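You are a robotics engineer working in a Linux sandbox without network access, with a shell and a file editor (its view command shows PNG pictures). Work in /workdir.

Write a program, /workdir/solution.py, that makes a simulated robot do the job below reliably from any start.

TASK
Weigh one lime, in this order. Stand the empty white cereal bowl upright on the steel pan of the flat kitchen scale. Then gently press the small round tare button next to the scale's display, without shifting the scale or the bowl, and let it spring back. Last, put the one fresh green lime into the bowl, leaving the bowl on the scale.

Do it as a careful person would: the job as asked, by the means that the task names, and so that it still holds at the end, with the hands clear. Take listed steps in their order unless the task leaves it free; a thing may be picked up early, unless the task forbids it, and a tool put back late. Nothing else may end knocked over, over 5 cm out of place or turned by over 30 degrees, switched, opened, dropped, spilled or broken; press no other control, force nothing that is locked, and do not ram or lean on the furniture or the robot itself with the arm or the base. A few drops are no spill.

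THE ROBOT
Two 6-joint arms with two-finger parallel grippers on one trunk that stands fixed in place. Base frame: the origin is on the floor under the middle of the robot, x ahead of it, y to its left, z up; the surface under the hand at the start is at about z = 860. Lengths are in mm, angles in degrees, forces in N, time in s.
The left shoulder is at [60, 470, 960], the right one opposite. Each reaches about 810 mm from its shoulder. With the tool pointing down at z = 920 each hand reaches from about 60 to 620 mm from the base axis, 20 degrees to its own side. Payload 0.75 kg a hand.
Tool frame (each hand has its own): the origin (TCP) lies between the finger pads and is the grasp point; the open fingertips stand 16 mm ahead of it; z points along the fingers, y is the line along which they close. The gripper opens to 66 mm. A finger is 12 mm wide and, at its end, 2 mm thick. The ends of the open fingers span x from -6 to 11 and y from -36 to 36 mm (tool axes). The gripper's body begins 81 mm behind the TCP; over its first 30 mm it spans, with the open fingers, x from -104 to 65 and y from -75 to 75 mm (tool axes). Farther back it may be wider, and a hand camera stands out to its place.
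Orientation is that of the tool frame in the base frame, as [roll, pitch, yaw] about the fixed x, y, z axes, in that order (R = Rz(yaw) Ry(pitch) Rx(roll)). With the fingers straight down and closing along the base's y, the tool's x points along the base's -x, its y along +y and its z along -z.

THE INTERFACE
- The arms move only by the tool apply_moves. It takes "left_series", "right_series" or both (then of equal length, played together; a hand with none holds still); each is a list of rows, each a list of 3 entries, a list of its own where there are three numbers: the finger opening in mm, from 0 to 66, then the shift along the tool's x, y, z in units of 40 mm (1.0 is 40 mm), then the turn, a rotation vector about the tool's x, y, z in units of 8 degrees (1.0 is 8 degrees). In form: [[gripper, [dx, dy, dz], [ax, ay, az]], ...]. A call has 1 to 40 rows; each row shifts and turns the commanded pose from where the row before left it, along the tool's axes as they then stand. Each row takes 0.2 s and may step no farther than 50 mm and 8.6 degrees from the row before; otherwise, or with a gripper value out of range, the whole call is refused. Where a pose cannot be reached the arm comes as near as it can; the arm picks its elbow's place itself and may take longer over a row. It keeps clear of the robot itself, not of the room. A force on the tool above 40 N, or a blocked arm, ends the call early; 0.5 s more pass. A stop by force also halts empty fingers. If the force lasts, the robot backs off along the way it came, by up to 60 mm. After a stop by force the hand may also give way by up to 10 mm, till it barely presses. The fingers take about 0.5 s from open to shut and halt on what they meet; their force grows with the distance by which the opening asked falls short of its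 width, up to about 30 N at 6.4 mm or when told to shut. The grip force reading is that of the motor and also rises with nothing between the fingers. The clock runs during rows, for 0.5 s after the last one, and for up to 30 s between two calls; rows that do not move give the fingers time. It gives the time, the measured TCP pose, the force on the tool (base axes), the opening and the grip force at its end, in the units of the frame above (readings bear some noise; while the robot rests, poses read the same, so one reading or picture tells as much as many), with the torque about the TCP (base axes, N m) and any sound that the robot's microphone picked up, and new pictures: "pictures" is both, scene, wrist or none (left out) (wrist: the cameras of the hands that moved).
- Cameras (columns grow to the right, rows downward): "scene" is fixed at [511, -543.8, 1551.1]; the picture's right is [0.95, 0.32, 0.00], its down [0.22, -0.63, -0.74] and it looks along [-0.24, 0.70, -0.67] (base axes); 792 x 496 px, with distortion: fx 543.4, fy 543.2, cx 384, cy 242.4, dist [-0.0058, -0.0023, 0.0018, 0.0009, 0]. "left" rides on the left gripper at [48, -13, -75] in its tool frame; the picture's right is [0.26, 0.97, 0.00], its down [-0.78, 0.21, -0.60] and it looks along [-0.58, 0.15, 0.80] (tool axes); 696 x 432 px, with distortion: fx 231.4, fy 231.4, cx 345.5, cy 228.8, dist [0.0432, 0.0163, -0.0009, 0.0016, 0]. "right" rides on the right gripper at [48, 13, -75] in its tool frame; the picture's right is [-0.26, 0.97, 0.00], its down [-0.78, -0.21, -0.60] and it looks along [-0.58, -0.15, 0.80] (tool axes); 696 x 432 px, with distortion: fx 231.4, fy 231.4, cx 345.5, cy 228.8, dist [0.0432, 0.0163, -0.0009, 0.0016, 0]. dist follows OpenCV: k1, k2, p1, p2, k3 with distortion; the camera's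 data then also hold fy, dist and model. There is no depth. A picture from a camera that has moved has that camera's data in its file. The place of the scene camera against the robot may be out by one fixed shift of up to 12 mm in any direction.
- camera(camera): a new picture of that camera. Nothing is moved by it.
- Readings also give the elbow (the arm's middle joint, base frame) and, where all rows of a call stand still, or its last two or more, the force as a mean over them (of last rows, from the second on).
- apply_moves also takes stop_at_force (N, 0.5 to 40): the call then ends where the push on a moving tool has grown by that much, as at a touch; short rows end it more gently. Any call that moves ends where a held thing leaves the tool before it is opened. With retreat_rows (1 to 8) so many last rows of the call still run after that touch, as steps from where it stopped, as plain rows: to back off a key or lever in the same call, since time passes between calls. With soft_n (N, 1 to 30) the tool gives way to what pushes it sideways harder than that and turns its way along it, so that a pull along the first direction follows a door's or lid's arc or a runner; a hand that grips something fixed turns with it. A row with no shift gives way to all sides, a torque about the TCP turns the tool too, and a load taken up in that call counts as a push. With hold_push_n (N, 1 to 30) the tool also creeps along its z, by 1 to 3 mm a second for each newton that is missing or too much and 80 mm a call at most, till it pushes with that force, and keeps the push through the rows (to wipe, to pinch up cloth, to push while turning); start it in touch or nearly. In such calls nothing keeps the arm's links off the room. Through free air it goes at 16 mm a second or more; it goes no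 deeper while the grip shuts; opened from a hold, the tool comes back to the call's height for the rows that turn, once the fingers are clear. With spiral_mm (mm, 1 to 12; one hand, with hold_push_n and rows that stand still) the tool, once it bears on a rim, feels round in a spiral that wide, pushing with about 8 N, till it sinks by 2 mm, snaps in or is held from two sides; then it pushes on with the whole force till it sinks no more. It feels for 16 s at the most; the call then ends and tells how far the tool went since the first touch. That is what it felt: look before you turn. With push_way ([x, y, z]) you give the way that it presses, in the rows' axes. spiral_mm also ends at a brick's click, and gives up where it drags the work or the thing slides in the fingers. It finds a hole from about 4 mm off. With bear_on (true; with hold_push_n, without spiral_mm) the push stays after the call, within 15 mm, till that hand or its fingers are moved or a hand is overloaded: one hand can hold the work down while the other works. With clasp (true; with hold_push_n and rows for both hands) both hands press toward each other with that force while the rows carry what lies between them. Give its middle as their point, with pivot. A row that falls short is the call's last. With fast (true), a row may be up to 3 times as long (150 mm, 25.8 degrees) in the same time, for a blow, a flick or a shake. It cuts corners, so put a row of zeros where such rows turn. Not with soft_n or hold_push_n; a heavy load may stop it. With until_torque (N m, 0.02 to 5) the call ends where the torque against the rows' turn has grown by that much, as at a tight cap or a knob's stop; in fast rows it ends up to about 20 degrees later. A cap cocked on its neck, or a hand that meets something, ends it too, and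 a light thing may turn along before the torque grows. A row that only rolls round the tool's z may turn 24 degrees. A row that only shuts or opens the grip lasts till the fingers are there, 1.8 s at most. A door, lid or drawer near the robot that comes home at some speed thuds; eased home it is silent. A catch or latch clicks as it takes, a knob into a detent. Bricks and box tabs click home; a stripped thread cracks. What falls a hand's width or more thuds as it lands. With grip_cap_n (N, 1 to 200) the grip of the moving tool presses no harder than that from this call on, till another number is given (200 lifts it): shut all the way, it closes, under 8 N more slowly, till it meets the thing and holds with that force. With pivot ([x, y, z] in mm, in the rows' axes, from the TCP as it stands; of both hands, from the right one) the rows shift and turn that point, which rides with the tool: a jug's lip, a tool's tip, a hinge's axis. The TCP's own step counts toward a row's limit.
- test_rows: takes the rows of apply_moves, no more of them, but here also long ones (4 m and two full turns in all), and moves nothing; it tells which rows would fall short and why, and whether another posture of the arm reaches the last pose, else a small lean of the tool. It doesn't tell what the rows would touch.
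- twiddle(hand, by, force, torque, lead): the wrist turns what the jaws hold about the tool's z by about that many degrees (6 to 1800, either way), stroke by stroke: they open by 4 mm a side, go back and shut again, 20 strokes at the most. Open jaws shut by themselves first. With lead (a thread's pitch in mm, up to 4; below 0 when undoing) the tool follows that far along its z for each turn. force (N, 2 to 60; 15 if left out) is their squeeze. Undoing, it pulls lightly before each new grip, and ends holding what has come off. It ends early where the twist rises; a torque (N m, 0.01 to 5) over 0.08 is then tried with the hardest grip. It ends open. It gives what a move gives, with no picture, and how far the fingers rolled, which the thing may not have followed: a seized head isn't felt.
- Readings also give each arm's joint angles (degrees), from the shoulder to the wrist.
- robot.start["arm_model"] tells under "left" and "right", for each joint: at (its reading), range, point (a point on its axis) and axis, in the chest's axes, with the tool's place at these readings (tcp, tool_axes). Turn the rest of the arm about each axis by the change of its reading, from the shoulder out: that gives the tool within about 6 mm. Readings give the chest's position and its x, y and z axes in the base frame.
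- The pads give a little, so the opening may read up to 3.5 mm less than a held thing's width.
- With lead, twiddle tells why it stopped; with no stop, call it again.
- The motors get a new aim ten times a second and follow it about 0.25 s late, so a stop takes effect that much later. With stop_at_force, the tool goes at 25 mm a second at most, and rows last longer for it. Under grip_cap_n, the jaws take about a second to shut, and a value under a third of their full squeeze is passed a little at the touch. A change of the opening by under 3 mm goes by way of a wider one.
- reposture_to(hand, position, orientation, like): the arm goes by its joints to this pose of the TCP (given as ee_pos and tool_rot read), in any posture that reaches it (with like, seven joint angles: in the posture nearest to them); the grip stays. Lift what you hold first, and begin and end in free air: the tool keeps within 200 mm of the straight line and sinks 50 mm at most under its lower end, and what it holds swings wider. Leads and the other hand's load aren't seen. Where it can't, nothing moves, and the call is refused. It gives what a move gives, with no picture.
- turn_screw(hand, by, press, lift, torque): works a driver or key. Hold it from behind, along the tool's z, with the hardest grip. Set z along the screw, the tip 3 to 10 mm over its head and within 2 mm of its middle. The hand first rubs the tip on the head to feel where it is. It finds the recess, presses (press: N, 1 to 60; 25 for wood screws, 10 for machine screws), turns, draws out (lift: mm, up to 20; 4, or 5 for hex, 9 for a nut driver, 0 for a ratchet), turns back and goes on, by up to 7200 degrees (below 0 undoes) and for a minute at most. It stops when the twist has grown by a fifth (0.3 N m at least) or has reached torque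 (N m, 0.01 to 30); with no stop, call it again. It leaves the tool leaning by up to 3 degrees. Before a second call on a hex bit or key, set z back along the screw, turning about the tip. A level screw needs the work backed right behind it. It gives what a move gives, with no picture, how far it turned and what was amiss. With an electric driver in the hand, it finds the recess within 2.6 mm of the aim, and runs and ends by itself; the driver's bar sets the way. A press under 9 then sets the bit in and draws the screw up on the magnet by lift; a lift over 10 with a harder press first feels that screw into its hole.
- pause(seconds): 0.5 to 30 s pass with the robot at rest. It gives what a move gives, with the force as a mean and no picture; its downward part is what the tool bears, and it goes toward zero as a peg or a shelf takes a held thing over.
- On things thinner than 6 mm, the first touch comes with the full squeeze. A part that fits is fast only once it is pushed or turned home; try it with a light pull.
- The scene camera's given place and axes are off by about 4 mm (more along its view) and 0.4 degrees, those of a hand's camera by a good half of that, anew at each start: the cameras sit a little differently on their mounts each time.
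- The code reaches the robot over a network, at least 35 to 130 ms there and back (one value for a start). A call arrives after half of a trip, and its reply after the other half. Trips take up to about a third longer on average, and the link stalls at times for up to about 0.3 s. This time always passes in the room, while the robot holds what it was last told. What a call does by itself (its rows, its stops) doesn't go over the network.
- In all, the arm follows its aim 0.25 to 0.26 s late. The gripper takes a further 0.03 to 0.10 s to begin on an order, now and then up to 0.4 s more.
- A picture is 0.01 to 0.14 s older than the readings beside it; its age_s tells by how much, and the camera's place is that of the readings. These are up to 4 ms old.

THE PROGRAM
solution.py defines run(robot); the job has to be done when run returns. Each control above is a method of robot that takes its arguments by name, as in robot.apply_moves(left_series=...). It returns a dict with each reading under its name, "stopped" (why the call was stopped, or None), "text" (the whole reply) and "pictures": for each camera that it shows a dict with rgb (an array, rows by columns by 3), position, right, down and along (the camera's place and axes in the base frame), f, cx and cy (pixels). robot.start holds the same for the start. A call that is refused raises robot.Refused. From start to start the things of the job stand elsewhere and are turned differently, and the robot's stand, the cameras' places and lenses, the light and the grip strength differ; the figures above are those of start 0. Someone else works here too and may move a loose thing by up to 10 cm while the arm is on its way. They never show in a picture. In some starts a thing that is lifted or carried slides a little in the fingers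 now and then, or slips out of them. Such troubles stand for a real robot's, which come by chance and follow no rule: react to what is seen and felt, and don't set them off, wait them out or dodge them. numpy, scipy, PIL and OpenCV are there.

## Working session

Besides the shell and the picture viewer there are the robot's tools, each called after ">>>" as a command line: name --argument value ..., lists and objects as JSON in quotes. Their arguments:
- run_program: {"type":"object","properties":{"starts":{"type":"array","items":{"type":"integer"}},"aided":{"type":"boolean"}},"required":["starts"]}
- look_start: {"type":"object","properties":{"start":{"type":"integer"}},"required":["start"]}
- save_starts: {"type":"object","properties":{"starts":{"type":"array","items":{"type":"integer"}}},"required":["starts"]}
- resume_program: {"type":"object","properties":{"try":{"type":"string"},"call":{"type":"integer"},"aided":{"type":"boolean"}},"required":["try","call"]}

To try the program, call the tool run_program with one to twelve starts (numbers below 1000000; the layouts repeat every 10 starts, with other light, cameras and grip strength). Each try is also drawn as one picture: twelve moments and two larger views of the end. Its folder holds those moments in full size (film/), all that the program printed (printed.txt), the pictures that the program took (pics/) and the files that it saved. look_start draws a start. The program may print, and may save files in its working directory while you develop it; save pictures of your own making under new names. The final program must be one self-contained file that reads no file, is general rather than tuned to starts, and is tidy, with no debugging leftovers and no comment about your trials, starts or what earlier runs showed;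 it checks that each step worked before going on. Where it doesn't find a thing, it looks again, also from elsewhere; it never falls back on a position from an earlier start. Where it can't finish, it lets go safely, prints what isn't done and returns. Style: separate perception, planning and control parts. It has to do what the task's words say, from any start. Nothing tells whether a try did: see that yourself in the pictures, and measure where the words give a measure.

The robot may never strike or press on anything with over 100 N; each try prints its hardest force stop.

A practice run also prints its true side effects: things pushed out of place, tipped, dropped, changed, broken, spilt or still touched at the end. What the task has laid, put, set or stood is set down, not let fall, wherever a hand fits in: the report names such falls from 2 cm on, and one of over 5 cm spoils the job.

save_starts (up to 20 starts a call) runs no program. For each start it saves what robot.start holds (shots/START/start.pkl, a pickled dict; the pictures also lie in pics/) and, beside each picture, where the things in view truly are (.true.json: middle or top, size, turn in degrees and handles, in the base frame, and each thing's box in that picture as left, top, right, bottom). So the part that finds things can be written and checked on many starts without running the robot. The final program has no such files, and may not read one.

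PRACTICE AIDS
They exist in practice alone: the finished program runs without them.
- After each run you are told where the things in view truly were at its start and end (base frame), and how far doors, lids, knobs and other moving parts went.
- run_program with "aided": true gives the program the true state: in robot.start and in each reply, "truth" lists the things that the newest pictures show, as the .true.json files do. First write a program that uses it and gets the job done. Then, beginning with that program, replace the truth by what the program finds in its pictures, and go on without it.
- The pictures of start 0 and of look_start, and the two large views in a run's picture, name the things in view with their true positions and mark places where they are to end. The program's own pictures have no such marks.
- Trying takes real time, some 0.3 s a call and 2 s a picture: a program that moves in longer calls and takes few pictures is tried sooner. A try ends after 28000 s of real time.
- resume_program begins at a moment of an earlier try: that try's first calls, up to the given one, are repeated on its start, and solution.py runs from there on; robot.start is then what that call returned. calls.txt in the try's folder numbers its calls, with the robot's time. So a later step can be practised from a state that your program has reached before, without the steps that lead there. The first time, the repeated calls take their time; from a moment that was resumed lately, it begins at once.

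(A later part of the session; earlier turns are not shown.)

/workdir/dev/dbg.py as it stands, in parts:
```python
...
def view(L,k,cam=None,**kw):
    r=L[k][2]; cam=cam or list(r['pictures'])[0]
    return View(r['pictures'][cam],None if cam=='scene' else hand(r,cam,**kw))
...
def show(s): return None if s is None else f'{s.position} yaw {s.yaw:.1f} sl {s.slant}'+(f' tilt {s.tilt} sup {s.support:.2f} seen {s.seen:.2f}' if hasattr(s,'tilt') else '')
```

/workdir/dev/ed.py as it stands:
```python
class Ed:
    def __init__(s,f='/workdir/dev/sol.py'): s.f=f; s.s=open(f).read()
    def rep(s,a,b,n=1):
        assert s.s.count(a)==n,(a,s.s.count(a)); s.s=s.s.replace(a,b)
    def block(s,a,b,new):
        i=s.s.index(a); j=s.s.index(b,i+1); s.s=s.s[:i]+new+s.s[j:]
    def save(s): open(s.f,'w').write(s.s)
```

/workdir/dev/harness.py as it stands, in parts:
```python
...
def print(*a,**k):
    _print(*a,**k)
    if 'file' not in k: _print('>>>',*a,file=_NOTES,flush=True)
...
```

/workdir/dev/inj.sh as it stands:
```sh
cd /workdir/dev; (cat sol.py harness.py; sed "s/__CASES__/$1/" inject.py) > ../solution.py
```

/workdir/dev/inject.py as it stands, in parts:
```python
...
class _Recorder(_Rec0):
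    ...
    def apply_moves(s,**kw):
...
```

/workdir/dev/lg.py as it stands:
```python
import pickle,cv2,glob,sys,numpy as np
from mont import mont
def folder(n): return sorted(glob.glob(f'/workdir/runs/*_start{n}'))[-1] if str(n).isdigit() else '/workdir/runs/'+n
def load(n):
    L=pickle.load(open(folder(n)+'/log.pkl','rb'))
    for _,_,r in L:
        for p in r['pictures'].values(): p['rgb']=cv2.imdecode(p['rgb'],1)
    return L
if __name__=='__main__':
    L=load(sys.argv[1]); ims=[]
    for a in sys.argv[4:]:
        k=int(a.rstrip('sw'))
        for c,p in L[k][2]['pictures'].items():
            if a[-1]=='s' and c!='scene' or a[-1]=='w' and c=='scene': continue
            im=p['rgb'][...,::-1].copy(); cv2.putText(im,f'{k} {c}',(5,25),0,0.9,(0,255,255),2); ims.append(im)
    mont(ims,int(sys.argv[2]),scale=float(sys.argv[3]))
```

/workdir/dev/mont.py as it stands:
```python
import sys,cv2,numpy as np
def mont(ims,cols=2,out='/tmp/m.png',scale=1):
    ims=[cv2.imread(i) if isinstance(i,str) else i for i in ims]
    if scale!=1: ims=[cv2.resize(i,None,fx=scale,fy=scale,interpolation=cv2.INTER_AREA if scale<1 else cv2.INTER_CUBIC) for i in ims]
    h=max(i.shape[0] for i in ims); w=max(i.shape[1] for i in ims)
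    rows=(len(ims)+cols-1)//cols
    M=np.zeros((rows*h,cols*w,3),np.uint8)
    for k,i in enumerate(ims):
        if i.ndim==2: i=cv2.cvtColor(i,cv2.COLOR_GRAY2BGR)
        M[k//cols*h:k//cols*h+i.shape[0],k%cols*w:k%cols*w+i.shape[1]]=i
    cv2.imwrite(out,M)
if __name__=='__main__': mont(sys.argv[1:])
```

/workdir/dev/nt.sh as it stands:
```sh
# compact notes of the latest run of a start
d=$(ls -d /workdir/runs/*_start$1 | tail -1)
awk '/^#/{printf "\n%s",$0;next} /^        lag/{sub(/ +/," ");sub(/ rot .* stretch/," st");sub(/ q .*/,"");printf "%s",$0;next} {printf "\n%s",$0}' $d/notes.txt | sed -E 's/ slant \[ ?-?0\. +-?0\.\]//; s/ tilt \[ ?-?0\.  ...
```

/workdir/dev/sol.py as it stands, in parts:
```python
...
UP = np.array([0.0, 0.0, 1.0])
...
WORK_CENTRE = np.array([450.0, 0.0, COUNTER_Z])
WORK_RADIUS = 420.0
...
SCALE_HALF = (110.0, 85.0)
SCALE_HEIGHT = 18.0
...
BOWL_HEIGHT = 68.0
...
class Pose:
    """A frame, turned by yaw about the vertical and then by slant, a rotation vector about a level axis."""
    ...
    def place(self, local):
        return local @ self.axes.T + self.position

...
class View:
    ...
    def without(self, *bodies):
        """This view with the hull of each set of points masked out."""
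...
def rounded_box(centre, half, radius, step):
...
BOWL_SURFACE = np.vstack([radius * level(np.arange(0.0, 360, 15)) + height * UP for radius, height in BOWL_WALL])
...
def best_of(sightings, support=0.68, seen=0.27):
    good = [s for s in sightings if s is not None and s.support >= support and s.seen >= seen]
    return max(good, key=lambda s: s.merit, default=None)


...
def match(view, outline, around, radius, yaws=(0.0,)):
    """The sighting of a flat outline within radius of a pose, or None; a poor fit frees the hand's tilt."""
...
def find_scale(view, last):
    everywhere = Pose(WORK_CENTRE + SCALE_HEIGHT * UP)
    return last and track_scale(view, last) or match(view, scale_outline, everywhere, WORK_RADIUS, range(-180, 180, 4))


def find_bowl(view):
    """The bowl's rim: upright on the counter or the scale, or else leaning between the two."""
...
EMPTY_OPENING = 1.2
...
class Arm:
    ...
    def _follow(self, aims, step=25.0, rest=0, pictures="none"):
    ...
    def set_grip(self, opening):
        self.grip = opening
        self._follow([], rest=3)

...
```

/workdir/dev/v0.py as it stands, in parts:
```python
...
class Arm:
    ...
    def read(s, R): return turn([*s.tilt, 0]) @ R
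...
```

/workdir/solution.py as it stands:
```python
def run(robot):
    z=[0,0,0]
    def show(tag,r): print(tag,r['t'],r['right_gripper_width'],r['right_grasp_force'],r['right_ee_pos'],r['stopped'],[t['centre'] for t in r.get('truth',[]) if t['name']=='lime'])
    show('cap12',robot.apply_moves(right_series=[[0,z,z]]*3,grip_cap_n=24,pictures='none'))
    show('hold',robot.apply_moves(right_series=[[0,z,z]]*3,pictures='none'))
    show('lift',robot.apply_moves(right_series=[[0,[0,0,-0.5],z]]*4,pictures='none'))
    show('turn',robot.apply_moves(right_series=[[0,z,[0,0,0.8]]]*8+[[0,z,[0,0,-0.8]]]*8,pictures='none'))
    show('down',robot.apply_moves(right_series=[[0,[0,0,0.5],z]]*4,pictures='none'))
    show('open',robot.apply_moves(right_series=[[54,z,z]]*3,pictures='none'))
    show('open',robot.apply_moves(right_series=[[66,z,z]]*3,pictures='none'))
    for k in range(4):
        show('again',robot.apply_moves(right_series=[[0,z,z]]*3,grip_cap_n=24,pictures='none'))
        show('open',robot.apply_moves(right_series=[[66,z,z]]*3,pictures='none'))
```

>>> resume_program --try "runs/019_start101" --call 66 --aided true

```text
start 101: the program ran to its end; ended at 142 s after 15 calls; force stops 0; side effects: none; picture: runs/025_start101/film.png
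truly, at the start (base frame, mm): cereal bowl middle [440.0, 180.0, 894.0], turned -90.0 degrees; kitchen scale pan top [498.0, -20.0, 878.0], turned -90.0 degrees; kitchen scale tare button middle [394.0, -75.0, 879.0], slid to -0.0 (shut 0.0, open 2.0); lime middle [294.0, -253.0, 883.0], turned 163.0 degrees; kitchen scale middle [480.0, -20.0, 869.0], turned -90.0 degrees; teaspoon middle [530.0, -160.0, 867.0], turned -5.0 degrees; mug middle [550.0, -270.0, 907.0], turned -130.0 degrees; mug middle [510.0, -390.0, 907.0], turned -160.0 degrees; measuring jug middle [560.0, 350.0, 932.0], turned -120.0 degrees
truly, at the end (base frame, mm): cereal bowl middle [500.0, -24.0, 912.0], turned -101.0 degrees; kitchen scale pan top [498.0, -20.0, 878.0], turned -90.0 degrees; kitchen scale tare button middle [394.0, -75.0, 879.0], slid to -0.0 (shut 0.0, open 2.0); lime middle [293.0, -256.0, 883.0], turned 163.0 degrees; mug middle [510.0, -390.0, 907.0], turned -160.0 degrees; mug middle [550.0, -270.0, 907.0], turned -130.0 degrees; teaspoon middle [530.0, -160.0, 867.0], turned -5.0 degrees; kitchen scale middle [480.0, -20.0, 869.0], turned -90.0 degrees
truly, parts that move: kitchen scale tare button slides from 0 (shut) to 2 (open) mm: -0 at the start, -0 to -0 on the way, -0 at the end
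cap12 118.6 41.7 20.3 [284.1, -246.2, 893.2] None [[292.0, -253.0, 883.0]]
hold 119.8 41.7 20.7 [284.1, -246.2, 893.2] None [[292.0, -253.0, 883.0]]
lift 121.2 41.7 20.5 [272.0, -259.7, 960.2] None [[281.0, -268.0, 950.0]]
turn 124.9 41.7 20.0 [273.2, -260.2, 962.7] None [[283.0, -268.0, 953.0]]
down 126.3 41.7 20.2 [284.6, -248.6, 895.7] None [[293.0, -256.0, 886.0]]
open 127.6 54.3 0.1 [284.4, -247.8, 894.0] None [[293.0, -255.0, 883.0]]
open 129.2 65.9 0.0 [284.2, -248.0, 893.6] None [[293.0, -255.0, 883.0]]
again 131.0 41.5 21.9 [283.3, -248.5, 893.0] None [[293.0, -256.0, 883.0]]
open 132.3 66.1 0.1 [283.2, -248.4, 892.9] None [[293.0, -256.0, 883.0]]
again 134.3 41.4 19.8 [283.3, -248.5, 892.8] None [[293.0, -256.0, 883.0]]
open 135.6 66.1 0.1 [282.9, -248.1, 892.7] None [[293.0, -256.0, 883.0]]
again 137.6 41.7 19.7 [282.8, -248.2, 892.5] None [[293.0, -256.0, 883.0]]
open 139.0 66.1 0.1 [282.8, -248.3, 892.6] None [[293.0, -256.0, 883.0]]
again 140.9 41.3 20.2 [282.9, -248.3, 892.5] None [[293.0, -256.0, 883.0]]
open 142.3 66.1 0.2 [282.9, -248.4, 892.4] None [[293.0, -256.0, 883.0]]
```

```bash
cd /workdir/dev && sh nt.sh 100 | cut -c1-170 | sed -n '14,125p'
```

```text
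#6 t21.2 l n15 [440.7, 103.8, 1076.0] F[-14.2, 12.0, -7.2] w65.9/0.0 ['left'] lag [-2. 1.1 -8. ] st 549
 find_fingers: [-2.2 -2.3 1.6] yaw -0.0 sup 0.95 seen 1.00 (1.5s)
 track_scale: [533.5 33.8 880. ] yaw 2.4 tilt [-0.9 1.5] sup 0.96 seen 0.89 (0.3s)
#7 t25.9 l n11 [378.8, 289.7, 1038.1] F[11.7, -7.7, 4.6] w56.1/0.1 ['left'] lag [ 0.6 -1. -10.5] st 400
 track_bowl: [494.4 232.1 932.2] yaw 0.0 tilt [-0.4 1.9] sup 0.91 seen 0.84 (0.8s)
#8 t28.4 l n5 [396.6, 280.4, 1000.8] F[-0.3, -0.2, 5.8] w56.1/0.0 ['left'] lag [-1.1 1.1 -2. ] st 390
 track_bowl: [494.1 232.6 932.6] yaw 0.0 tilt [-0.4 2.1] sup 0.90 seen 0.80 (1.2s)
#9 t31.1 l n4 [409.6, 273.9, 966.4] F[0.7, 0.9, 6.3] w56.1/0.0 ['left'] lag [-0.5 1.1 -1.7] st 384
 track_bowl: [493.4 233.7 932.1] yaw -0.0 tilt [-0.7 2. ] sup 0.90 seen 0.76 (1.3s)
#10 t34.2 l n5 [428.8, 263.0, 910.8] F[-0.9, 0.2, 4.9] w56.1/0.0 lag [-1.2 1.2 -3. ] st 380
#11 t35.6 l n3 [428.6, 263.0, 909.8] F[-1.8, 1.7, 4.0] w10.0/25.7 lag [-1.4 1.2 -4. ] st 380
#12 t37.7 l n7 [424.4, 264.1, 970.1] F[-0.1, -1.1, -12.5] w9.6/25.9 lag [ -5.1 1.3 -23.9] st 415
 expected [486. 225.1 998.3]
#13 tNone {'camera': 'scene'} ['scene'] 
 find_carried_bowl: [492.6 213.8 998.3] yaw -0.0 slant [4.6 4.2] sup 0.99 seen 0.84 (0.6s)
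 track_scale: [531.8 23.3 889.2] yaw 0.1 sup 0.99 seen 1.00 (0.4s)
#14 t42.1 l n11 [461.2, 162.3, 985.8] F[-12.5, 10.0, -4.3] w39.8/0.1 
#15 t43.5 l n3 [460.5, 161.3, 986.0] F[-5.8, 5.4, -0.4] w0.1/20.2 
>>> Setback: the left hand lost what it held.
#16 t44.8 l n3 [457.0, 163.6, 1011.9] F[0.5, -0.7, -7.1] w0.1/19.9 lag [ 1. -1.5 -18.1] st 503
#17 t48.2 l n14 [152.4, 233.2, 1116.1] F[5.3, -10.0, 5.1] w66.1/0.1 lag [ 2.4 -1.8 -3.9] st 439
#18 t49.1 l n0 [150.2, 234.9, 1116.0] F[-1.1, 3.3, -4.4] w66.1/0.0 {'hand': 'left', 'position': [150.0, 235.0, 1120.0], 'orientation': [-178.45574959237513, 1.53781328236
#19 tNone {'camera': 'scene'} ['scene'] 
 track_scale: [531.9 23. 889.4] yaw 0.1 sup 1.00 seen 1.00 (0.4s)
 find_scale_and_bowl: [531.9 23. 889.4] yaw 0.1 sup 1.00 seen 1.00 (7.2s)
 find_scale_and_bowl: None
#20 t59.6 l n12 [326.9, 160.8, 1082.4] F[-9.0, 9.9, -7.1] w66.1/0.1 ['left'] lag [-3.1 0.8 -7.6] st 501
 track_scale: [532. 41.7 885.3] yaw 2.6 tilt [-0.4 1.8] sup 0.95 seen 0.79 (0.3s)
 find_scale_and_bowl: [532. 41.7 885.3] yaw 2.6 tilt [-0.4 1.8] sup 0.95 seen 0.79 (9.5s)
 find_scale_and_bowl: [515.6 170.9 930.5] yaw 0.0 slant [-14.8 -20.2] tilt [-0.8 2. ] sup 0.93 seen 0.60 (9.5s)
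 find_lime: None
#21 t72.0 l n10 [153.8, 230.8, 1114.3] F[5.2, -8.7, 3.5] w66.1/0.1 lag [ 3.8 -4.2 -5.7] st 439
#22 t72.9 l n0 [153.0, 231.3, 1114.5] F[4.0, -8.1, 3.0] w66.1/0.1 {'hand': 'left', 'position': [150.0, 235.0, 1120.0], 'orientation': [-178.45574959237513, 1.537813282362
#23 t76.6 l n15 [445.9, 133.2, 1065.3] F[-13.6, 9.3, -6.2] w66.1/0.1 ['left'] lag [-2.9 -0.1 -7.6] st 533
 track_scale: [535. 34.6 879.6] yaw 2.5 tilt [-1.2 1.5] sup 0.90 seen 0.84 (1.5s)
#24 t81.5 l n13 [372.0, 128.7, 992.2] F[9.1, -13.5, 1.3] w55.8/0.1 ['left'] lag [ 1.6 -0.8 -17. ] st 428
 track_bowl: None
#25 t84.3 l n4 [346.7, 124.3, 1026.6] F[1.2, 0.3, -7.8] w55.8/0.1 ['left'] lag [ 1.6 0.9 -20.6] st 442
 track_bowl: None
#26 t87.0 l n4 [347.9, 130.2, 1061.2] F[-0.4, -0.7, -7.9] w55.8/0.0 ['left'] lag [ 0.4 -3.4 -20.1] st 455
 track_bowl: None
#27 t89.9 l n6 [281.0, 138.4, 1034.6] F[5.9, -13.8, 1.7] w55.8/0.0 ['left'] lag [ 3.2 -2.7 -13.5] st 409
 track_bowl: None
>>> Setback: the left hand's camera lost sight of its goal.
#28 t93.7 l n10 [151.8, 231.8, 1110.4] F[-0.8, -1.4, -7.1] w65.8/0.2 lag [ 1.8 -3.2 -9.6] st 438
#29 t94.6 l n0 [151.0, 232.5, 1111.9] F[2.0, -5.2, -3.2] w65.8/0.0 {'hand': 'left', 'position': [150.0, 235.0, 1120.0], 'orientation': [-179.13695978671322, 1.75003691753
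#30 tNone {'camera': 'scene'} ['scene'] 
 track_scale: [531.8 23.3 889. ] yaw 0.1 sup 1.00 seen 1.00 (0.3s)
 find_scale_and_bowl: [531.8 23.3 889. ] yaw 0.1 sup 1.00 seen 1.00 (5.7s)
 find_scale_and_bowl: None
#31 t103.6 l n12 [326.8, 161.7, 1084.7] F[-8.2, 8.7, -4.4] w65.8/0.0 ['left'] lag [-3.2 1.7 -5.3] st 499
 track_scale: [532. 42.1 883.3] yaw 2.6 tilt [-0.7 1.6] sup 0.98 seen 0.78 (0.3s)
 find_scale_and_bowl: [532. 42.1 883.3] yaw 2.6 tilt [-0.7 1.6] sup 0.98 seen 0.78 (8.3s)
 find_scale_and_bowl: [518. 172.6 910.4] yaw 0.0 slant [-4.9 -6.7] tilt [-0.9 1. ] sup 0.89 seen 0.63 (8.3s)
 find_lime: None
#32 t114.8 l n10 [152.8, 233.4, 1115.4] F[5.6, -9.2, 5.2] w65.8/0.0 lag [ 2.8 -1.6 -4.6] st 438
#33 t115.6 l n0 [151.8, 233.4, 1115.2] F[1.5, -4.0, 1.2] w65.8/0.0 {'hand': 'left', 'position': [150.0, 235.0, 1120.0], 'orientation': [-179.13695978671322, 1.75003691753
#34 t119.5 l n16 [447.8, 120.3, 1066.1] F[-14.0, 10.4, -6.3] w65.8/0.0 ['left'] lag [-3.5 1.4 -7.3] st 540
 track_scale: [533.8 34.6 878.4] yaw 2.6 tilt [-1.3 1.3] sup 0.90 seen 0.83 (1.6s)
#35 t123.5 l n8 [397.8, 239.5, 992.1] F[11.1, -8.8, 1.7] w55.7/0.0 ['left'] lag [ -0.5 -1.1 -12.5] st 376
 track_bowl: [518.8 168.7 932.2] yaw 0.0 slant [-14.7 -0.8] tilt [-2. 1.] sup 0.90 seen 0.75 (1.3s)
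#36 t126.2 l n4 [421.1, 239.8, 979.8] F[-11.2, 4.1, -1.7] w55.7/0.0 ['left'] lag [-4.3 0.4 -5.5] st 383
 track_bowl: [518.7 168.9 934.2] yaw 0.0 slant [-15.6 0.6] tilt [-2.1 1. ] sup 0.92 seen 0.78 (0.2s)
#37 t128.0 l n4 [433.6, 225.9, 950.4] F[-10.5, 6.3, 0.9] w55.7/0.1 ['left'] lag [-4.9 2.3 -6.2] st 388
 track_bowl: [518.6 168.5 934.3] yaw 0.0 slant [-16.1 0.3] tilt [-2.1 1. ] sup 0.92 seen 0.74 (1.2s)
#38 t131.0 l n5 [457.9, 197.4, 906.0] F[-11.0, 6.7, 2.4] w55.7/0.0 lag [-4.3 3.7 -6.1] st 403
#39 t132.6 l n3 [458.7, 196.8, 906.4] F[-10.3, 6.7, 0.7] w9.8/25.7 lag [-3.5 3.1 -5.7] st 403
#40 t135.1 l n9 [455.6, 205.3, 982.1] F[-11.0, 9.0, -6.1] w23.3/26.3 lag [ -1.8 2.5 -10.3] st 456
 expected [ 515.2 178.8 1007. ]
#41 tNone {'camera': 'scene'} ['scene'] 
 find_carried_bowl: None
 track_scale: [531.8 23.4 889. ] yaw 0.1 sup 1.00 seen 1.00 (0.3s)
>>> Setback: the bowl slid in the fingers.
#42 t137.8 l n5 [457.9, 194.0, 933.9] F[2.0, -1.2, 3.5] w4.5/25.9 lag [-2.6 -0.3 -6.8] st 414
#43 t138.7 l n1 [458.0, 196.2, 931.1] F[1.4, -1.5, 3.8] w4.5/26.1 lag [-3.3 -0.9 -6.1] st 412
#44 t139.8 l n2 [458.2, 197.1, 926.9] F[-1.2, -1.2, 3.4] w4.5/25.8 lag [-3.4 -0.3 -6.8] st 411
#45 t140.8 l n2 [459.3, 196.6, 926.4] F[0.4, -1.0, 5.1] w4.5/26.2 lag [-2.6 -0.6 -3.8] st 410
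#46 t141.8 l n2 [459.5, 196.9, 924.8] F[0.5, -1.5, 7.0] w4.1/25.7 lag [-2.1 -0.4 -1.9] st 409
#47 t142.9 l n2 [460.0, 196.7, 924.1] F[-0.3, 0.3, 9.6] w4.1/26.0 lag [-1.2 -0.6 0.9] st 407
#48 t144.4 l n3 [459.7, 197.3, 921.6] F[2.0, -1.5, 5.3] w34.3/0.0 lag [-1.5 0. -1.6] st 407
#49 t146.4 l n7 [441.7, 224.1, 1009.3] F[-0.6, -1.9, -7.6] w34.3/0.1 lag [ -2.8 -1.2 -20.7] st 430
#50 t149.7 l n13 [153.4, 233.4, 1109.8] F[0.9, 0.2, -8.1] w66.2/0.0 lag [ 3.4 -1.6 -10.2] st 436
#51 t150.5 l n0 [151.5, 233.4, 1110.7] F[1.9, -0.4, -7.8] w66.2/0.0 {'hand': 'left', 'position': [150.0, 235.0, 1120.0], 'orientation': [-179.95298560558655, 2.3207420693
#52 tNone {'camera': 'scene'} ['scene'] 
 track_scale: [533.3 17.2 889.6] yaw 1.2 sup 1.00 seen 1.00 (0.2s)
 find_scale_and_bowl: [533.3 17.2 889.6] yaw 1.2 sup 1.00 seen 1.00 (4.3s)
 find_scale_and_bowl: None
#53 t158.1 l n12 [327.1, 160.3, 1084.5] F[-9.8, 8.8, -6.8] w66.2/0.0 ['left'] lag [-2.9 0.3 -5.5] st 496
 track_scale: [533.5 37.4 881.2] yaw 3.8 tilt [-1.1 1.5] sup 0.96 seen 0.81 (0.3s)
 find_scale_and_bowl: [533.5 37.4 881.2] yaw 3.8 tilt [-1.1 1.5] sup 0.96 seen 0.81 (6.5s)
 find_scale_and_bowl: [525.4 167.5 930.7] yaw 0.0 slant [ -5.7 -13.3] tilt [-2.1 1.1] sup 1.00 seen 0.59 (6.5s)
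 find_lime: None
#54 t167.4 l n10 [153.3, 231.3, 1114.5] F[5.4, -9.2, 5.3] w66.2/0.0 lag [ 3.3 -3.7 -5.5] st 436
#55 t168.2 l n0 [152.4, 231.8, 1114.7] F[5.6, -9.0, 4.7] w66.2/0.1 {'hand': 'left', 'position': [150.0, 235.0, 1120.0], 'orientation': [-179.95298560558655, 2.32074206934
#56 t172.1 l n16 [447.4, 115.2, 1064.8] F[-13.2, 11.0, -4.9] w66.2/0.1 ['left'] lag [-4.6 0.6 -7.3] st 539
 track_scale: [534.1 30.4 876.8] yaw 3.7 tilt [-1.7 1.1] sup 0.91 seen 0.83 (1.1s)
#57 t176.2 l n11 [503.9, 299.7, 1017.3] F[9.0, -3.4, 1.3] w55.9/0.1 ['left'] lag [ 0.7 0.6 -12. ] st 480
 track_bowl: [537.6 156.6 931.7] yaw 0.0 slant [-6.7 -0.7] tilt [-2. 1.6] sup 0.91 seen 0.83 (0.7s)
#58 t179.8 l n11 [444.9, 219.7, 978.5] F[14.4, -6.4, 2.2] w55.9/0.1 ['left'] lag [ 0.8 0.5 -15.7] st 426
 track_bowl: [535.2 159.9 933.8] yaw 0.0 slant [-5.8 2.1] tilt [-2. 1.6] sup 0.91 seen 0.78 (1.0s)
#59 t182.3 l n4 [453.4, 212.2, 960.5] F[-12.0, 6.8, -2.4] w55.9/0.0 ['left'] lag [-2.4 2.2 -6.8] st 437
 track_bowl: [535.2 159.6 933.3] yaw -0.0 slant [-6.2 2.1] tilt [-2. 1.7] sup 0.93 seen 0.75 (0.1s)
#60 t184.2 l n5 [470.7, 193.9, 910.6] F[-11.6, 7.8, 1.2] w55.9/0.0 lag [-4.9 4.6 -8.1] st 443
#61 t185.0 l n1 [475.4, 191.0, 911.1] F[-12.4, 7.4, -0.4] w55.9/0.1 lag [-2.6 4.2 -7.6] st 447
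#62 t186.6 l n3 [475.7, 190.6, 910.5] F[-9.1, 5.3, -0.2] w9.8/26.1 lag [-2.3 3.8 -8.2] st 447
#63 t188.5 l n6 [471.6, 196.1, 963.9] F[-1.7, 1.5, -10.8] w9.8/26.2 lag [ -2.3 2.4 -26.9] st 474
 expected [532.5 169.2 988.2]
#64 tNone {'camera': 'scene'} ['scene'] 
 find_carried_bowl: [530.2 150.9 988.2] yaw -0.0 slant [3.1 3.4] sup 0.96 seen 0.87 (0.4s)
 track_scale: [533.2 17.3 888.9] yaw 1.1 sup 1.00 seen 1.00 (0.3s)
#65 t192.4 l n11 [495.0, 60.1, 959.3] F[-19.8, 17.2, -8.2] w9.2/25.7 lag [ -2.2 5.3 -15.3] st 562
 expected [549.3 23.3 983.6]
```

```bash
cd /workdir/dev && python - <<'EOF'
from ed import Ed
e=Ed()
e.rep('''    def _follow(self, aims, step=25.0, rest=0, pictures="none"):''','''    def _follow(self, aims, step=25.0, rest=0, pictures="none"):''')
e.rep('''            reply = self.robot.apply_moves(**{self.side + "_series": rows}, pictures=shown)
''','''            reply = self.robot.apply_moves(**{self.side + "_series": rows}, grip_cap_n=self.squeeze, pictures=shown)
''') if False else None
e.rep('''    def _follow(self, aims, step=25.0, rest=0, pictures="none"):''','''    def _follow(self, aims, step=25.0, rest=0, pictures="none", **options):''')
e.rep('''rows}, pictures=shown)''','''rows}, pictures=shown, **options)''')
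e.rep('''    def set_grip(self, opening):
        self.grip = opening
        self._follow([], rest=3)

    def grasp(self, narrowest, widest):
        self.set_grip(0.0)
''','''    def set_grip(self, opening, **options):
        self.grip = opening
        self._follow([], rest=3, **options)

    def grasp(self, narrowest, widest, squeeze):
        self.set_grip(0.0, grip_cap_n=squeeze)
''')
e.rep('arm.grasp(EMPTY_OPENING, 22.0)','arm.grasp(EMPTY_OPENING, 22.0, FULL_SQUEEZE)')
e.rep('arm.grasp(35.0, 62.0)','arm.grasp(35.0, 62.0, FRUIT_SQUEEZE)')
e.rep('''CLEAR_Z = 1030.0
''','''FULL_SQUEEZE, FRUIT_SQUEEZE = 200.0, 14.0
CLEAR_Z = 1030.0
''')
e.save()
EOF
python lg.py 100 2 1.0 19s 20w 24w 35w; python - <<'EOF'
import pickle
L=pickle.load(open('/workdir/runs/019_start100/log.pkl','rb'))
last=None
for i,(n,kw,r) in enumerate(L[:70]):
    for t in r.get('truth',[]):
        if t['name']=='cereal bowl' and t!=last: print(i,t); last=t
EOF
cat dbg.py
```

```text
0 {'name': 'cereal bowl', 'centre': [490.0, 230.0, 894.0], 'size': [150.0, 148.0, 68.0], 'yaw': -90.0, 'tilt': 0, 'foot_top_z': [860.0, 928.0]}
11 {'name': 'cereal bowl', 'centre': [491.0, 229.0, 894.0], 'size': [150.0, 148.0, 68.0], 'yaw': -91.0, 'tilt': 0, 'foot_top_z': [859.0, 929.0]}
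12 {'name': 'cereal bowl', 'centre': [484.0, 229.0, 949.0], 'size': [150.0, 148.0, 68.0], 'yaw': -93.0, 'tilt': 5, 'foot_top_z': [906.0, 991.0]}
14 {'name': 'cereal bowl', 'centre': [514.0, 155.0, 902.0], 'size': [150.0, 148.0, 68.0], 'yaw': -98.0, 'tilt': 17, 'foot_top_z': [847.0, 958.0]}
15 {'name': 'cereal bowl', 'centre': [512.0, 155.0, 902.0], 'size': [150.0, 148.0, 68.0], 'yaw': -98.0, 'tilt': 16, 'foot_top_z': [846.0, 958.0]}
39 {'name': 'cereal bowl', 'centre': [514.0, 154.0, 902.0], 'size': [150.0, 148.0, 68.0], 'yaw': -98.0, 'tilt': 16, 'foot_top_z': [848.0, 957.0]}
40 {'name': 'cereal bowl', 'centre': [486.0, 184.0, 908.0], 'size': [150.0, 148.0, 68.0], 'yaw': -106.0, 'tilt': 47, 'foot_top_z': [812.0, 1005.0]}
41 {'name': 'cereal bowl', 'centre': [486.0, 185.0, 908.0], 'size': [150.0, 148.0, 68.0], 'yaw': -106.0, 'tilt': 47, 'foot_top_z': [812.0, 1005.0]}
42 {'name': 'cereal bowl', 'centre': [523.0, 149.0, 907.0], 'size': [150.0, 148.0, 68.0], 'yaw': -93.0, 'tilt': 10, 'foot_top_z': [855.0, 958.0]}
43 {'name': 'cereal bowl', 'centre': [523.0, 151.0, 904.0], 'size': [150.0, 148.0, 68.0], 'yaw': -93.0, 'tilt': 11, 'foot_top_z': [852.0, 956.0]}
44 {'name': 'cereal bowl', 'centre': [523.0, 152.0, 900.0], 'size': [150.0, 148.0, 68.0], 'yaw': -93.0, 'tilt': 11, 'foot_top_z': [848.0, 951.0]}
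45 {'name': 'cereal bowl', 'centre': [524.0, 151.0, 900.0], 'size': [150.0, 148.0, 68.0], 'yaw': -93.0, 'tilt': 11, 'foot_top_z': [847.0, 953.0]}
46 {'name': 'cereal bowl', 'centre': [525.0, 151.0, 900.0], 'size': [150.0, 148.0, 68.0], 'yaw': -94.0, 'tilt': 12, 'foot_top_z': [845.0, 956.0]}
47 {'name': 'cereal bowl', 'centre': [525.0, 151.0, 901.0], 'size': [150.0, 148.0, 68.0], 'yaw': -94.0, 'tilt': 13, 'foot_top_z': [844.0, 957.0]}
48 {'name': 'cereal bowl', 'centre': [529.0, 151.0, 898.0], 'size': [150.0, 148.0, 68.0], 'yaw': -94.0, 'tilt': 7, 'foot_top_z': [854.0, 941.0]}
62 {'name': 'cereal bowl', 'centre': [532.0, 150.0, 898.0], 'size': [150.0, 148.0, 68.0], 'yaw': -94.0, 'tilt': 7, 'foot_top_z': [853.0, 943.0]}
63 {'name': 'cereal bowl', 'centre': [528.0, 156.0, 945.0], 'size': [150.0, 148.0, 68.0], 'yaw': -96.0, 'tilt': 4, 'foot_top_z': [904.0, 987.0]}
64 {'name': 'cereal bowl', 'centre': [528.0, 157.0, 946.0], 'size': [150.0, 148.0, 68.0], 'yaw': -96.0, 'tilt': 4, 'foot_top_z': [904.0, 987.0]}
65 {'name': 'cereal bowl', 'centre': [545.0, 11.0, 944.0], 'size': [150.0, 148.0, 68.0], 'yaw': -109.0, 'tilt': 2, 'foot_top_z': [906.0, 981.0]}
66 {'name': 'cereal bowl', 'centre': [545.0, 10.0, 944.0], 'size': [150.0, 148.0, 68.0], 'yaw': -109.0, 'tilt': 2, 'foot_top_z': [906.0, 981.0]}
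67 {'name': 'cereal bowl', 'centre': [550.0, 15.0, 943.0], 'size': [150.0, 148.0, 68.0], 'yaw': -109.0, 'tilt': 2, 'foot_top_z': [905.0, 980.0]}
68 {'name': 'cereal bowl', 'centre': [550.0, 15.0, 939.0], 'size': [150.0, 148.0, 68.0], 'yaw': -110.0, 'tilt': 2, 'foot_top_z': [902.0, 977.0]}
69 {'name': 'cereal bowl', 'centre': [551.0, 16.0, 936.0], 'size': [150.0, 148.0, 68.0], 'yaw': -110.0, 'tilt': 2, 'foot_top_z': [899.0, 974.0]}
from lg import load
from sol import *
from mont import mont
import sol
np.set_printoptions(suppress=True,precision=1)
class H: pass
def hand(r,side,tilt=(0,0),doubt=4.0,shift=(0,0,0)):
    h=H(); ax=Rotation.from_euler('xyz',r[side+'_tool_rot'],degrees=True).as_matrix()
    h.reading=HandPose.from_axes(np.array(r[side+'_ee_pos']),ax,0); h.tilt=np.array(tilt,float); h.doubt=doubt; h.opening=r[side+"_gripper_width"]; h.fingers=Sighting(np.array(shift,float)); return h
def view(L,k,cam=None,**kw):
    r=L[k][2]; cam=cam or list(r['pictures'])[0]
    return View(r['pictures'][cam],None if cam=='scene' else hand(r,cam,**kw))
def draw(v,outline,s,z=2,crop=None):
    im=(v.rgb[...,::-1]*255*(0.6+0.4*v.free[...,None])).astype(np.uint8); im=cv2.resize(im,None,fx=z,fy=z,interpolation=cv2.INTER_CUBIC)
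    uv=v.project(s.place(outline(s.local(v.eye))[0]),getattr(s,'tilt',None))
    for p in uv: cv2.circle(im,tuple(np.rint((p+.5)*z-.5).astype(int).tolist()),1,(0,0,255),-1)
    if crop:
        c=np.clip(np.median(uv,0)*z,crop,np.array(im.shape[1::-1])-crop).astype(int); im=im[c[1]-crop:c[1]+crop,c[0]-crop:c[0]+crop]
    return im
def show(s): return None if s is None else f'{s.position} yaw {s.yaw:.1f} sl {s.slant}'+(f' tilt {s.tilt} sup {s.support:.2f} seen {s.seen:.2f}' if hasattr(s,'tilt') else '')
```

View /tmp/m.png

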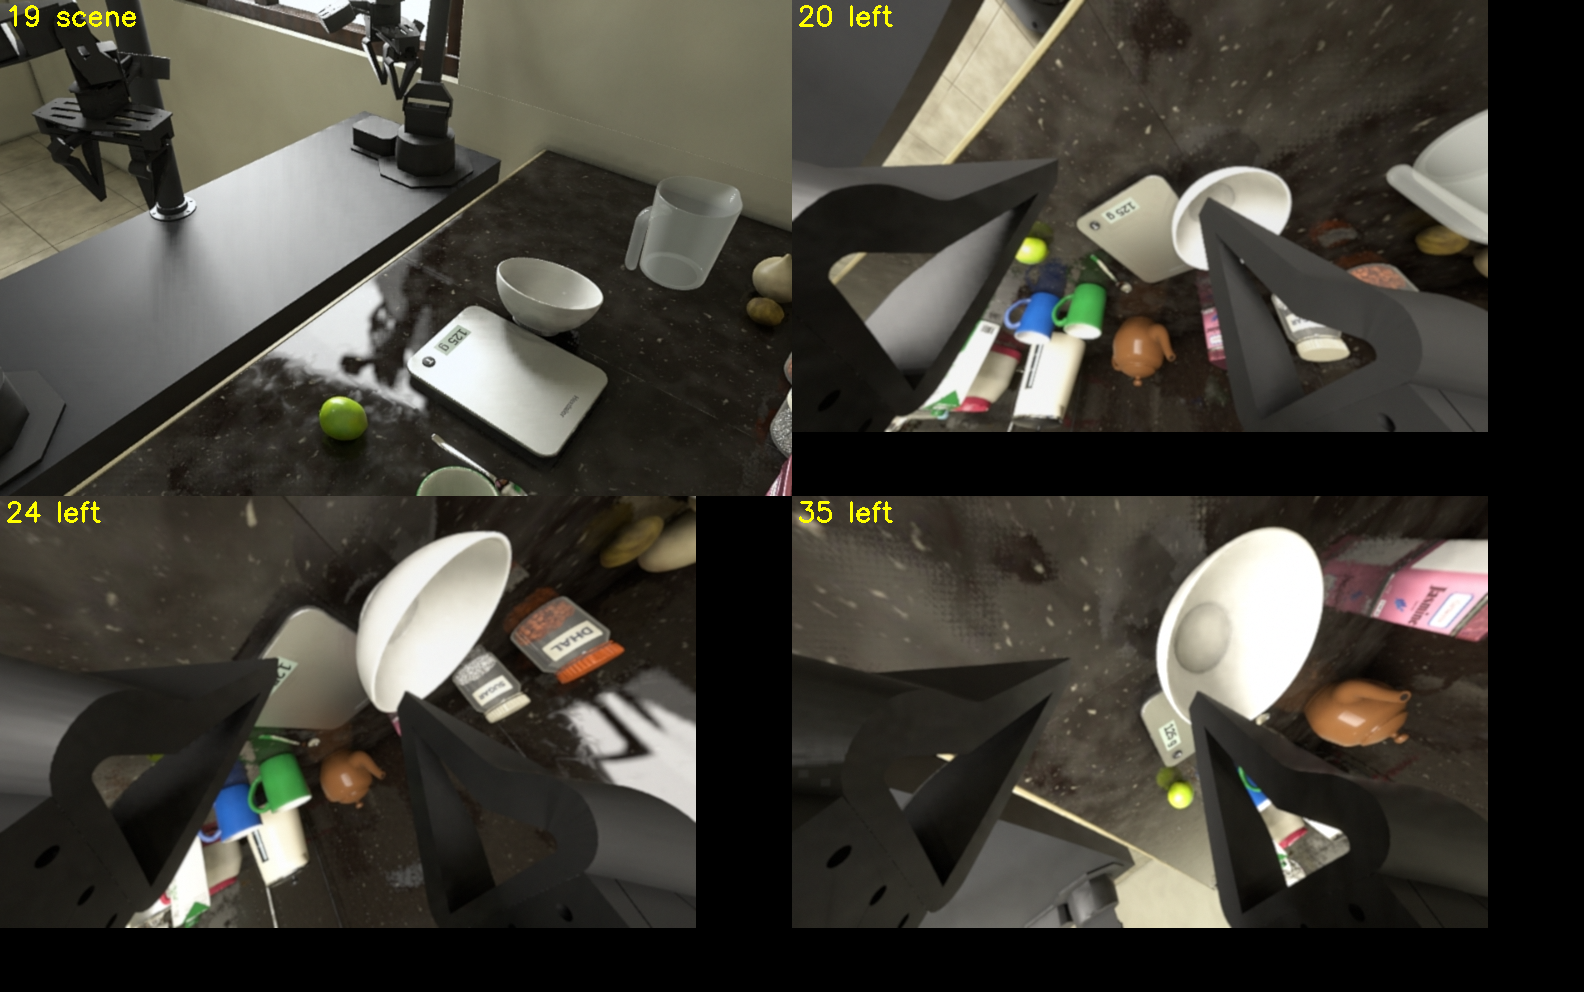

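```bash
cd /workdir/dev && python - <<'EOF'
from ed import Ed
e=Ed()
e.rep('FULL_SQUEEZE, FRUIT_SQUEEZE = 200.0, 14.0','FULL_SQUEEZE, FRUIT_SQUEEZE = 200.0, 18.0')
e.block('def find_bowl(view):','    if scale and bowl and np.linalg.norm(bowl.slant) < 1:','''def find_upright_bowl(view):
    """The bowl's rim, on the counter or on the scale."""
    rims = (Pose(WORK_CENTRE + (BOWL_HEIGHT + rise) * UP) for rise in (0, SCALE_HEIGHT))
    return best_of(match(view, bowl_outline, around, WORK_RADIUS) for around in rims)


def find_leaning_bowl(view, scale):
    """The rim of a bowl that has come to rest on the scale's edge, and so leans away from the scale."""
    points, tangents = rounded_box(np.zeros(3), np.add(SCALE_HALF, 45), 60.0, 60.0)
    rims = (Pose(scale.place(point) + (BOWL_HEIGHT - 12) * UP, 0, lean * (scale.axes @ tangent)[:2])
            for point, tangent in zip(points, tangents) for lean in (10, 21))
    return best_of((match(view, bowl_outline, around, 50) for around in rims), support=0.8)


def find_scale_and_bowl(view, last_scale):
    """Both sightings, either of which may be None; the scale levels the view and settles the bowl's distance."""
    bowl = find_upright_bowl(view)
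    scale = find_scale(view.without(bowl.place(BOWL_SURFACE)) if bowl else view, last_scale)
    if scale:
        view.tilt, view.tilt_doubts = scale.tilt, view.tilt_doubts[:1]
    if scale and not (bowl and bowl.support > 0.8):
        leaning = find_leaning_bowl(view, scale)
        bowl = leaning if leaning and np.linalg.norm(leaning.slant) > 4 else bowl
''')
e.save()
EOF
cat > t22.py <<'EOF'
from dbg import *
import time,sys,re
for n in sys.argv[1:]:
    L=load(n); T=None; lastT=None
    N=open(__import__('lg').folder(n)+'/notes.txt').read()
    for k,(nm,kw,r) in enumerate(L):
        for t in r.get('truth',[]):
            if t['name']=='cereal bowl': T=t
        if not r['pictures'] or k==0: continue
        seg=N.split(f'#{k} t')[1].split('\n#')[0]
        if 'find_scale_and_bowl' not in seg or T['tilt']<3: continue
        v=view(L,k); t0=time.time(); s,b=find_scale_and_bowl(v,None)
        print(n,k,list(r['pictures']),T['centre'],T['tilt'],'|',show(s),'|',show(b),f'{time.time()-t0:.1f}s')
EOF
python t22.py 019_start96 019_start97 019_start98 019_start99 019_start100
```

```text
019_start100 19 ['scene'] [512.0, 155.0, 902.0] 16 | [531.4  24.  888.3] yaw 0.1 sl [-0.  0.] tilt [0. 0.] sup 1.00 seen 1.00 | [513.4 154.7 947.8] yaw -0.0 sl [-14.8  -0.2] tilt [0. 0.] sup 0.98 seen 1.00 10.1s
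019_start100 20 ['left'] [512.0, 155.0, 902.0] 16 | [531.5  37.6 877.3] yaw 2.7 sl [-0.  0.] tilt [-0.8  1.1] sup 0.96 seen 0.81 | [509.  173.  934.5] yaw 0.0 sl [-13.4   1.8] tilt [-2.2  1.1] sup 0.93 seen 0.62 10.1s
019_start100 30 ['scene'] [512.0, 155.0, 902.0] 16 | [531.4  24.  888.2] yaw 0.1 sl [-0.  0.] tilt [0. 0.] sup 1.00 seen 1.00 | [513.4 154.7 947.7] yaw -0.0 sl [-14.8  -0.2] tilt [0. 0.] sup 1.00 seen 1.00 9.4s
019_start100 31 ['left'] [512.0, 155.0, 902.0] 16 | [531.5  37.7 877.1] yaw 2.7 sl [-0.  0.] tilt [-0.9  1. ] sup 0.94 seen 0.85 | [508.9 173.3 934. ] yaw 0.0 sl [-13.4   1.7] tilt [-2.3  0.9] sup 0.93 seen 0.63 7.6s
019_start100 52 ['scene'] [529.0, 151.0, 898.0] 7 | [532.9  18.1 888.5] yaw 1.2 sl [-0.  0.] tilt [0. 0.] sup 1.00 seen 1.00 | [533.3 141.5 947.7] yaw -0.0 sl [-6.   1.1] tilt [0. 0.] sup 1.00 seen 1.00 7.4s
019_start100 53 ['left'] [529.0, 151.0, 898.0] 7 | [532.9  32.1 877.4] yaw 3.8 sl [-0.  0.] tilt [-0.9  1.1] sup 0.94 seen 0.86 | [529.5 159.5 933.3] yaw 0.0 sl [-7.9  1.9] tilt [-0.   1.8] sup 0.84 seen 0.53 6.6s
```

```bash
cd /workdir/dev && python - <<'EOF'
from ed import Ed
e=Ed()
e.rep('view.tilt, view.tilt_doubts = scale.tilt, view.tilt_doubts[:1]','view.tilt = scale.tilt')
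e.save()
EOF
cp sol.py sol_v16.py
sh inj.sh "[('bowl',13),('bowl',14),('bowl',15),('bowl',16),('bowl',17),('bowl',19),('lime',16),('lime',19),('lime',21),('lime',24),('movescale2',(60,-60)),('lime',27)]"; python -c "import ast;ast.parse(open('/workdir/solution.py').read())"
```

```text
(no output)
```

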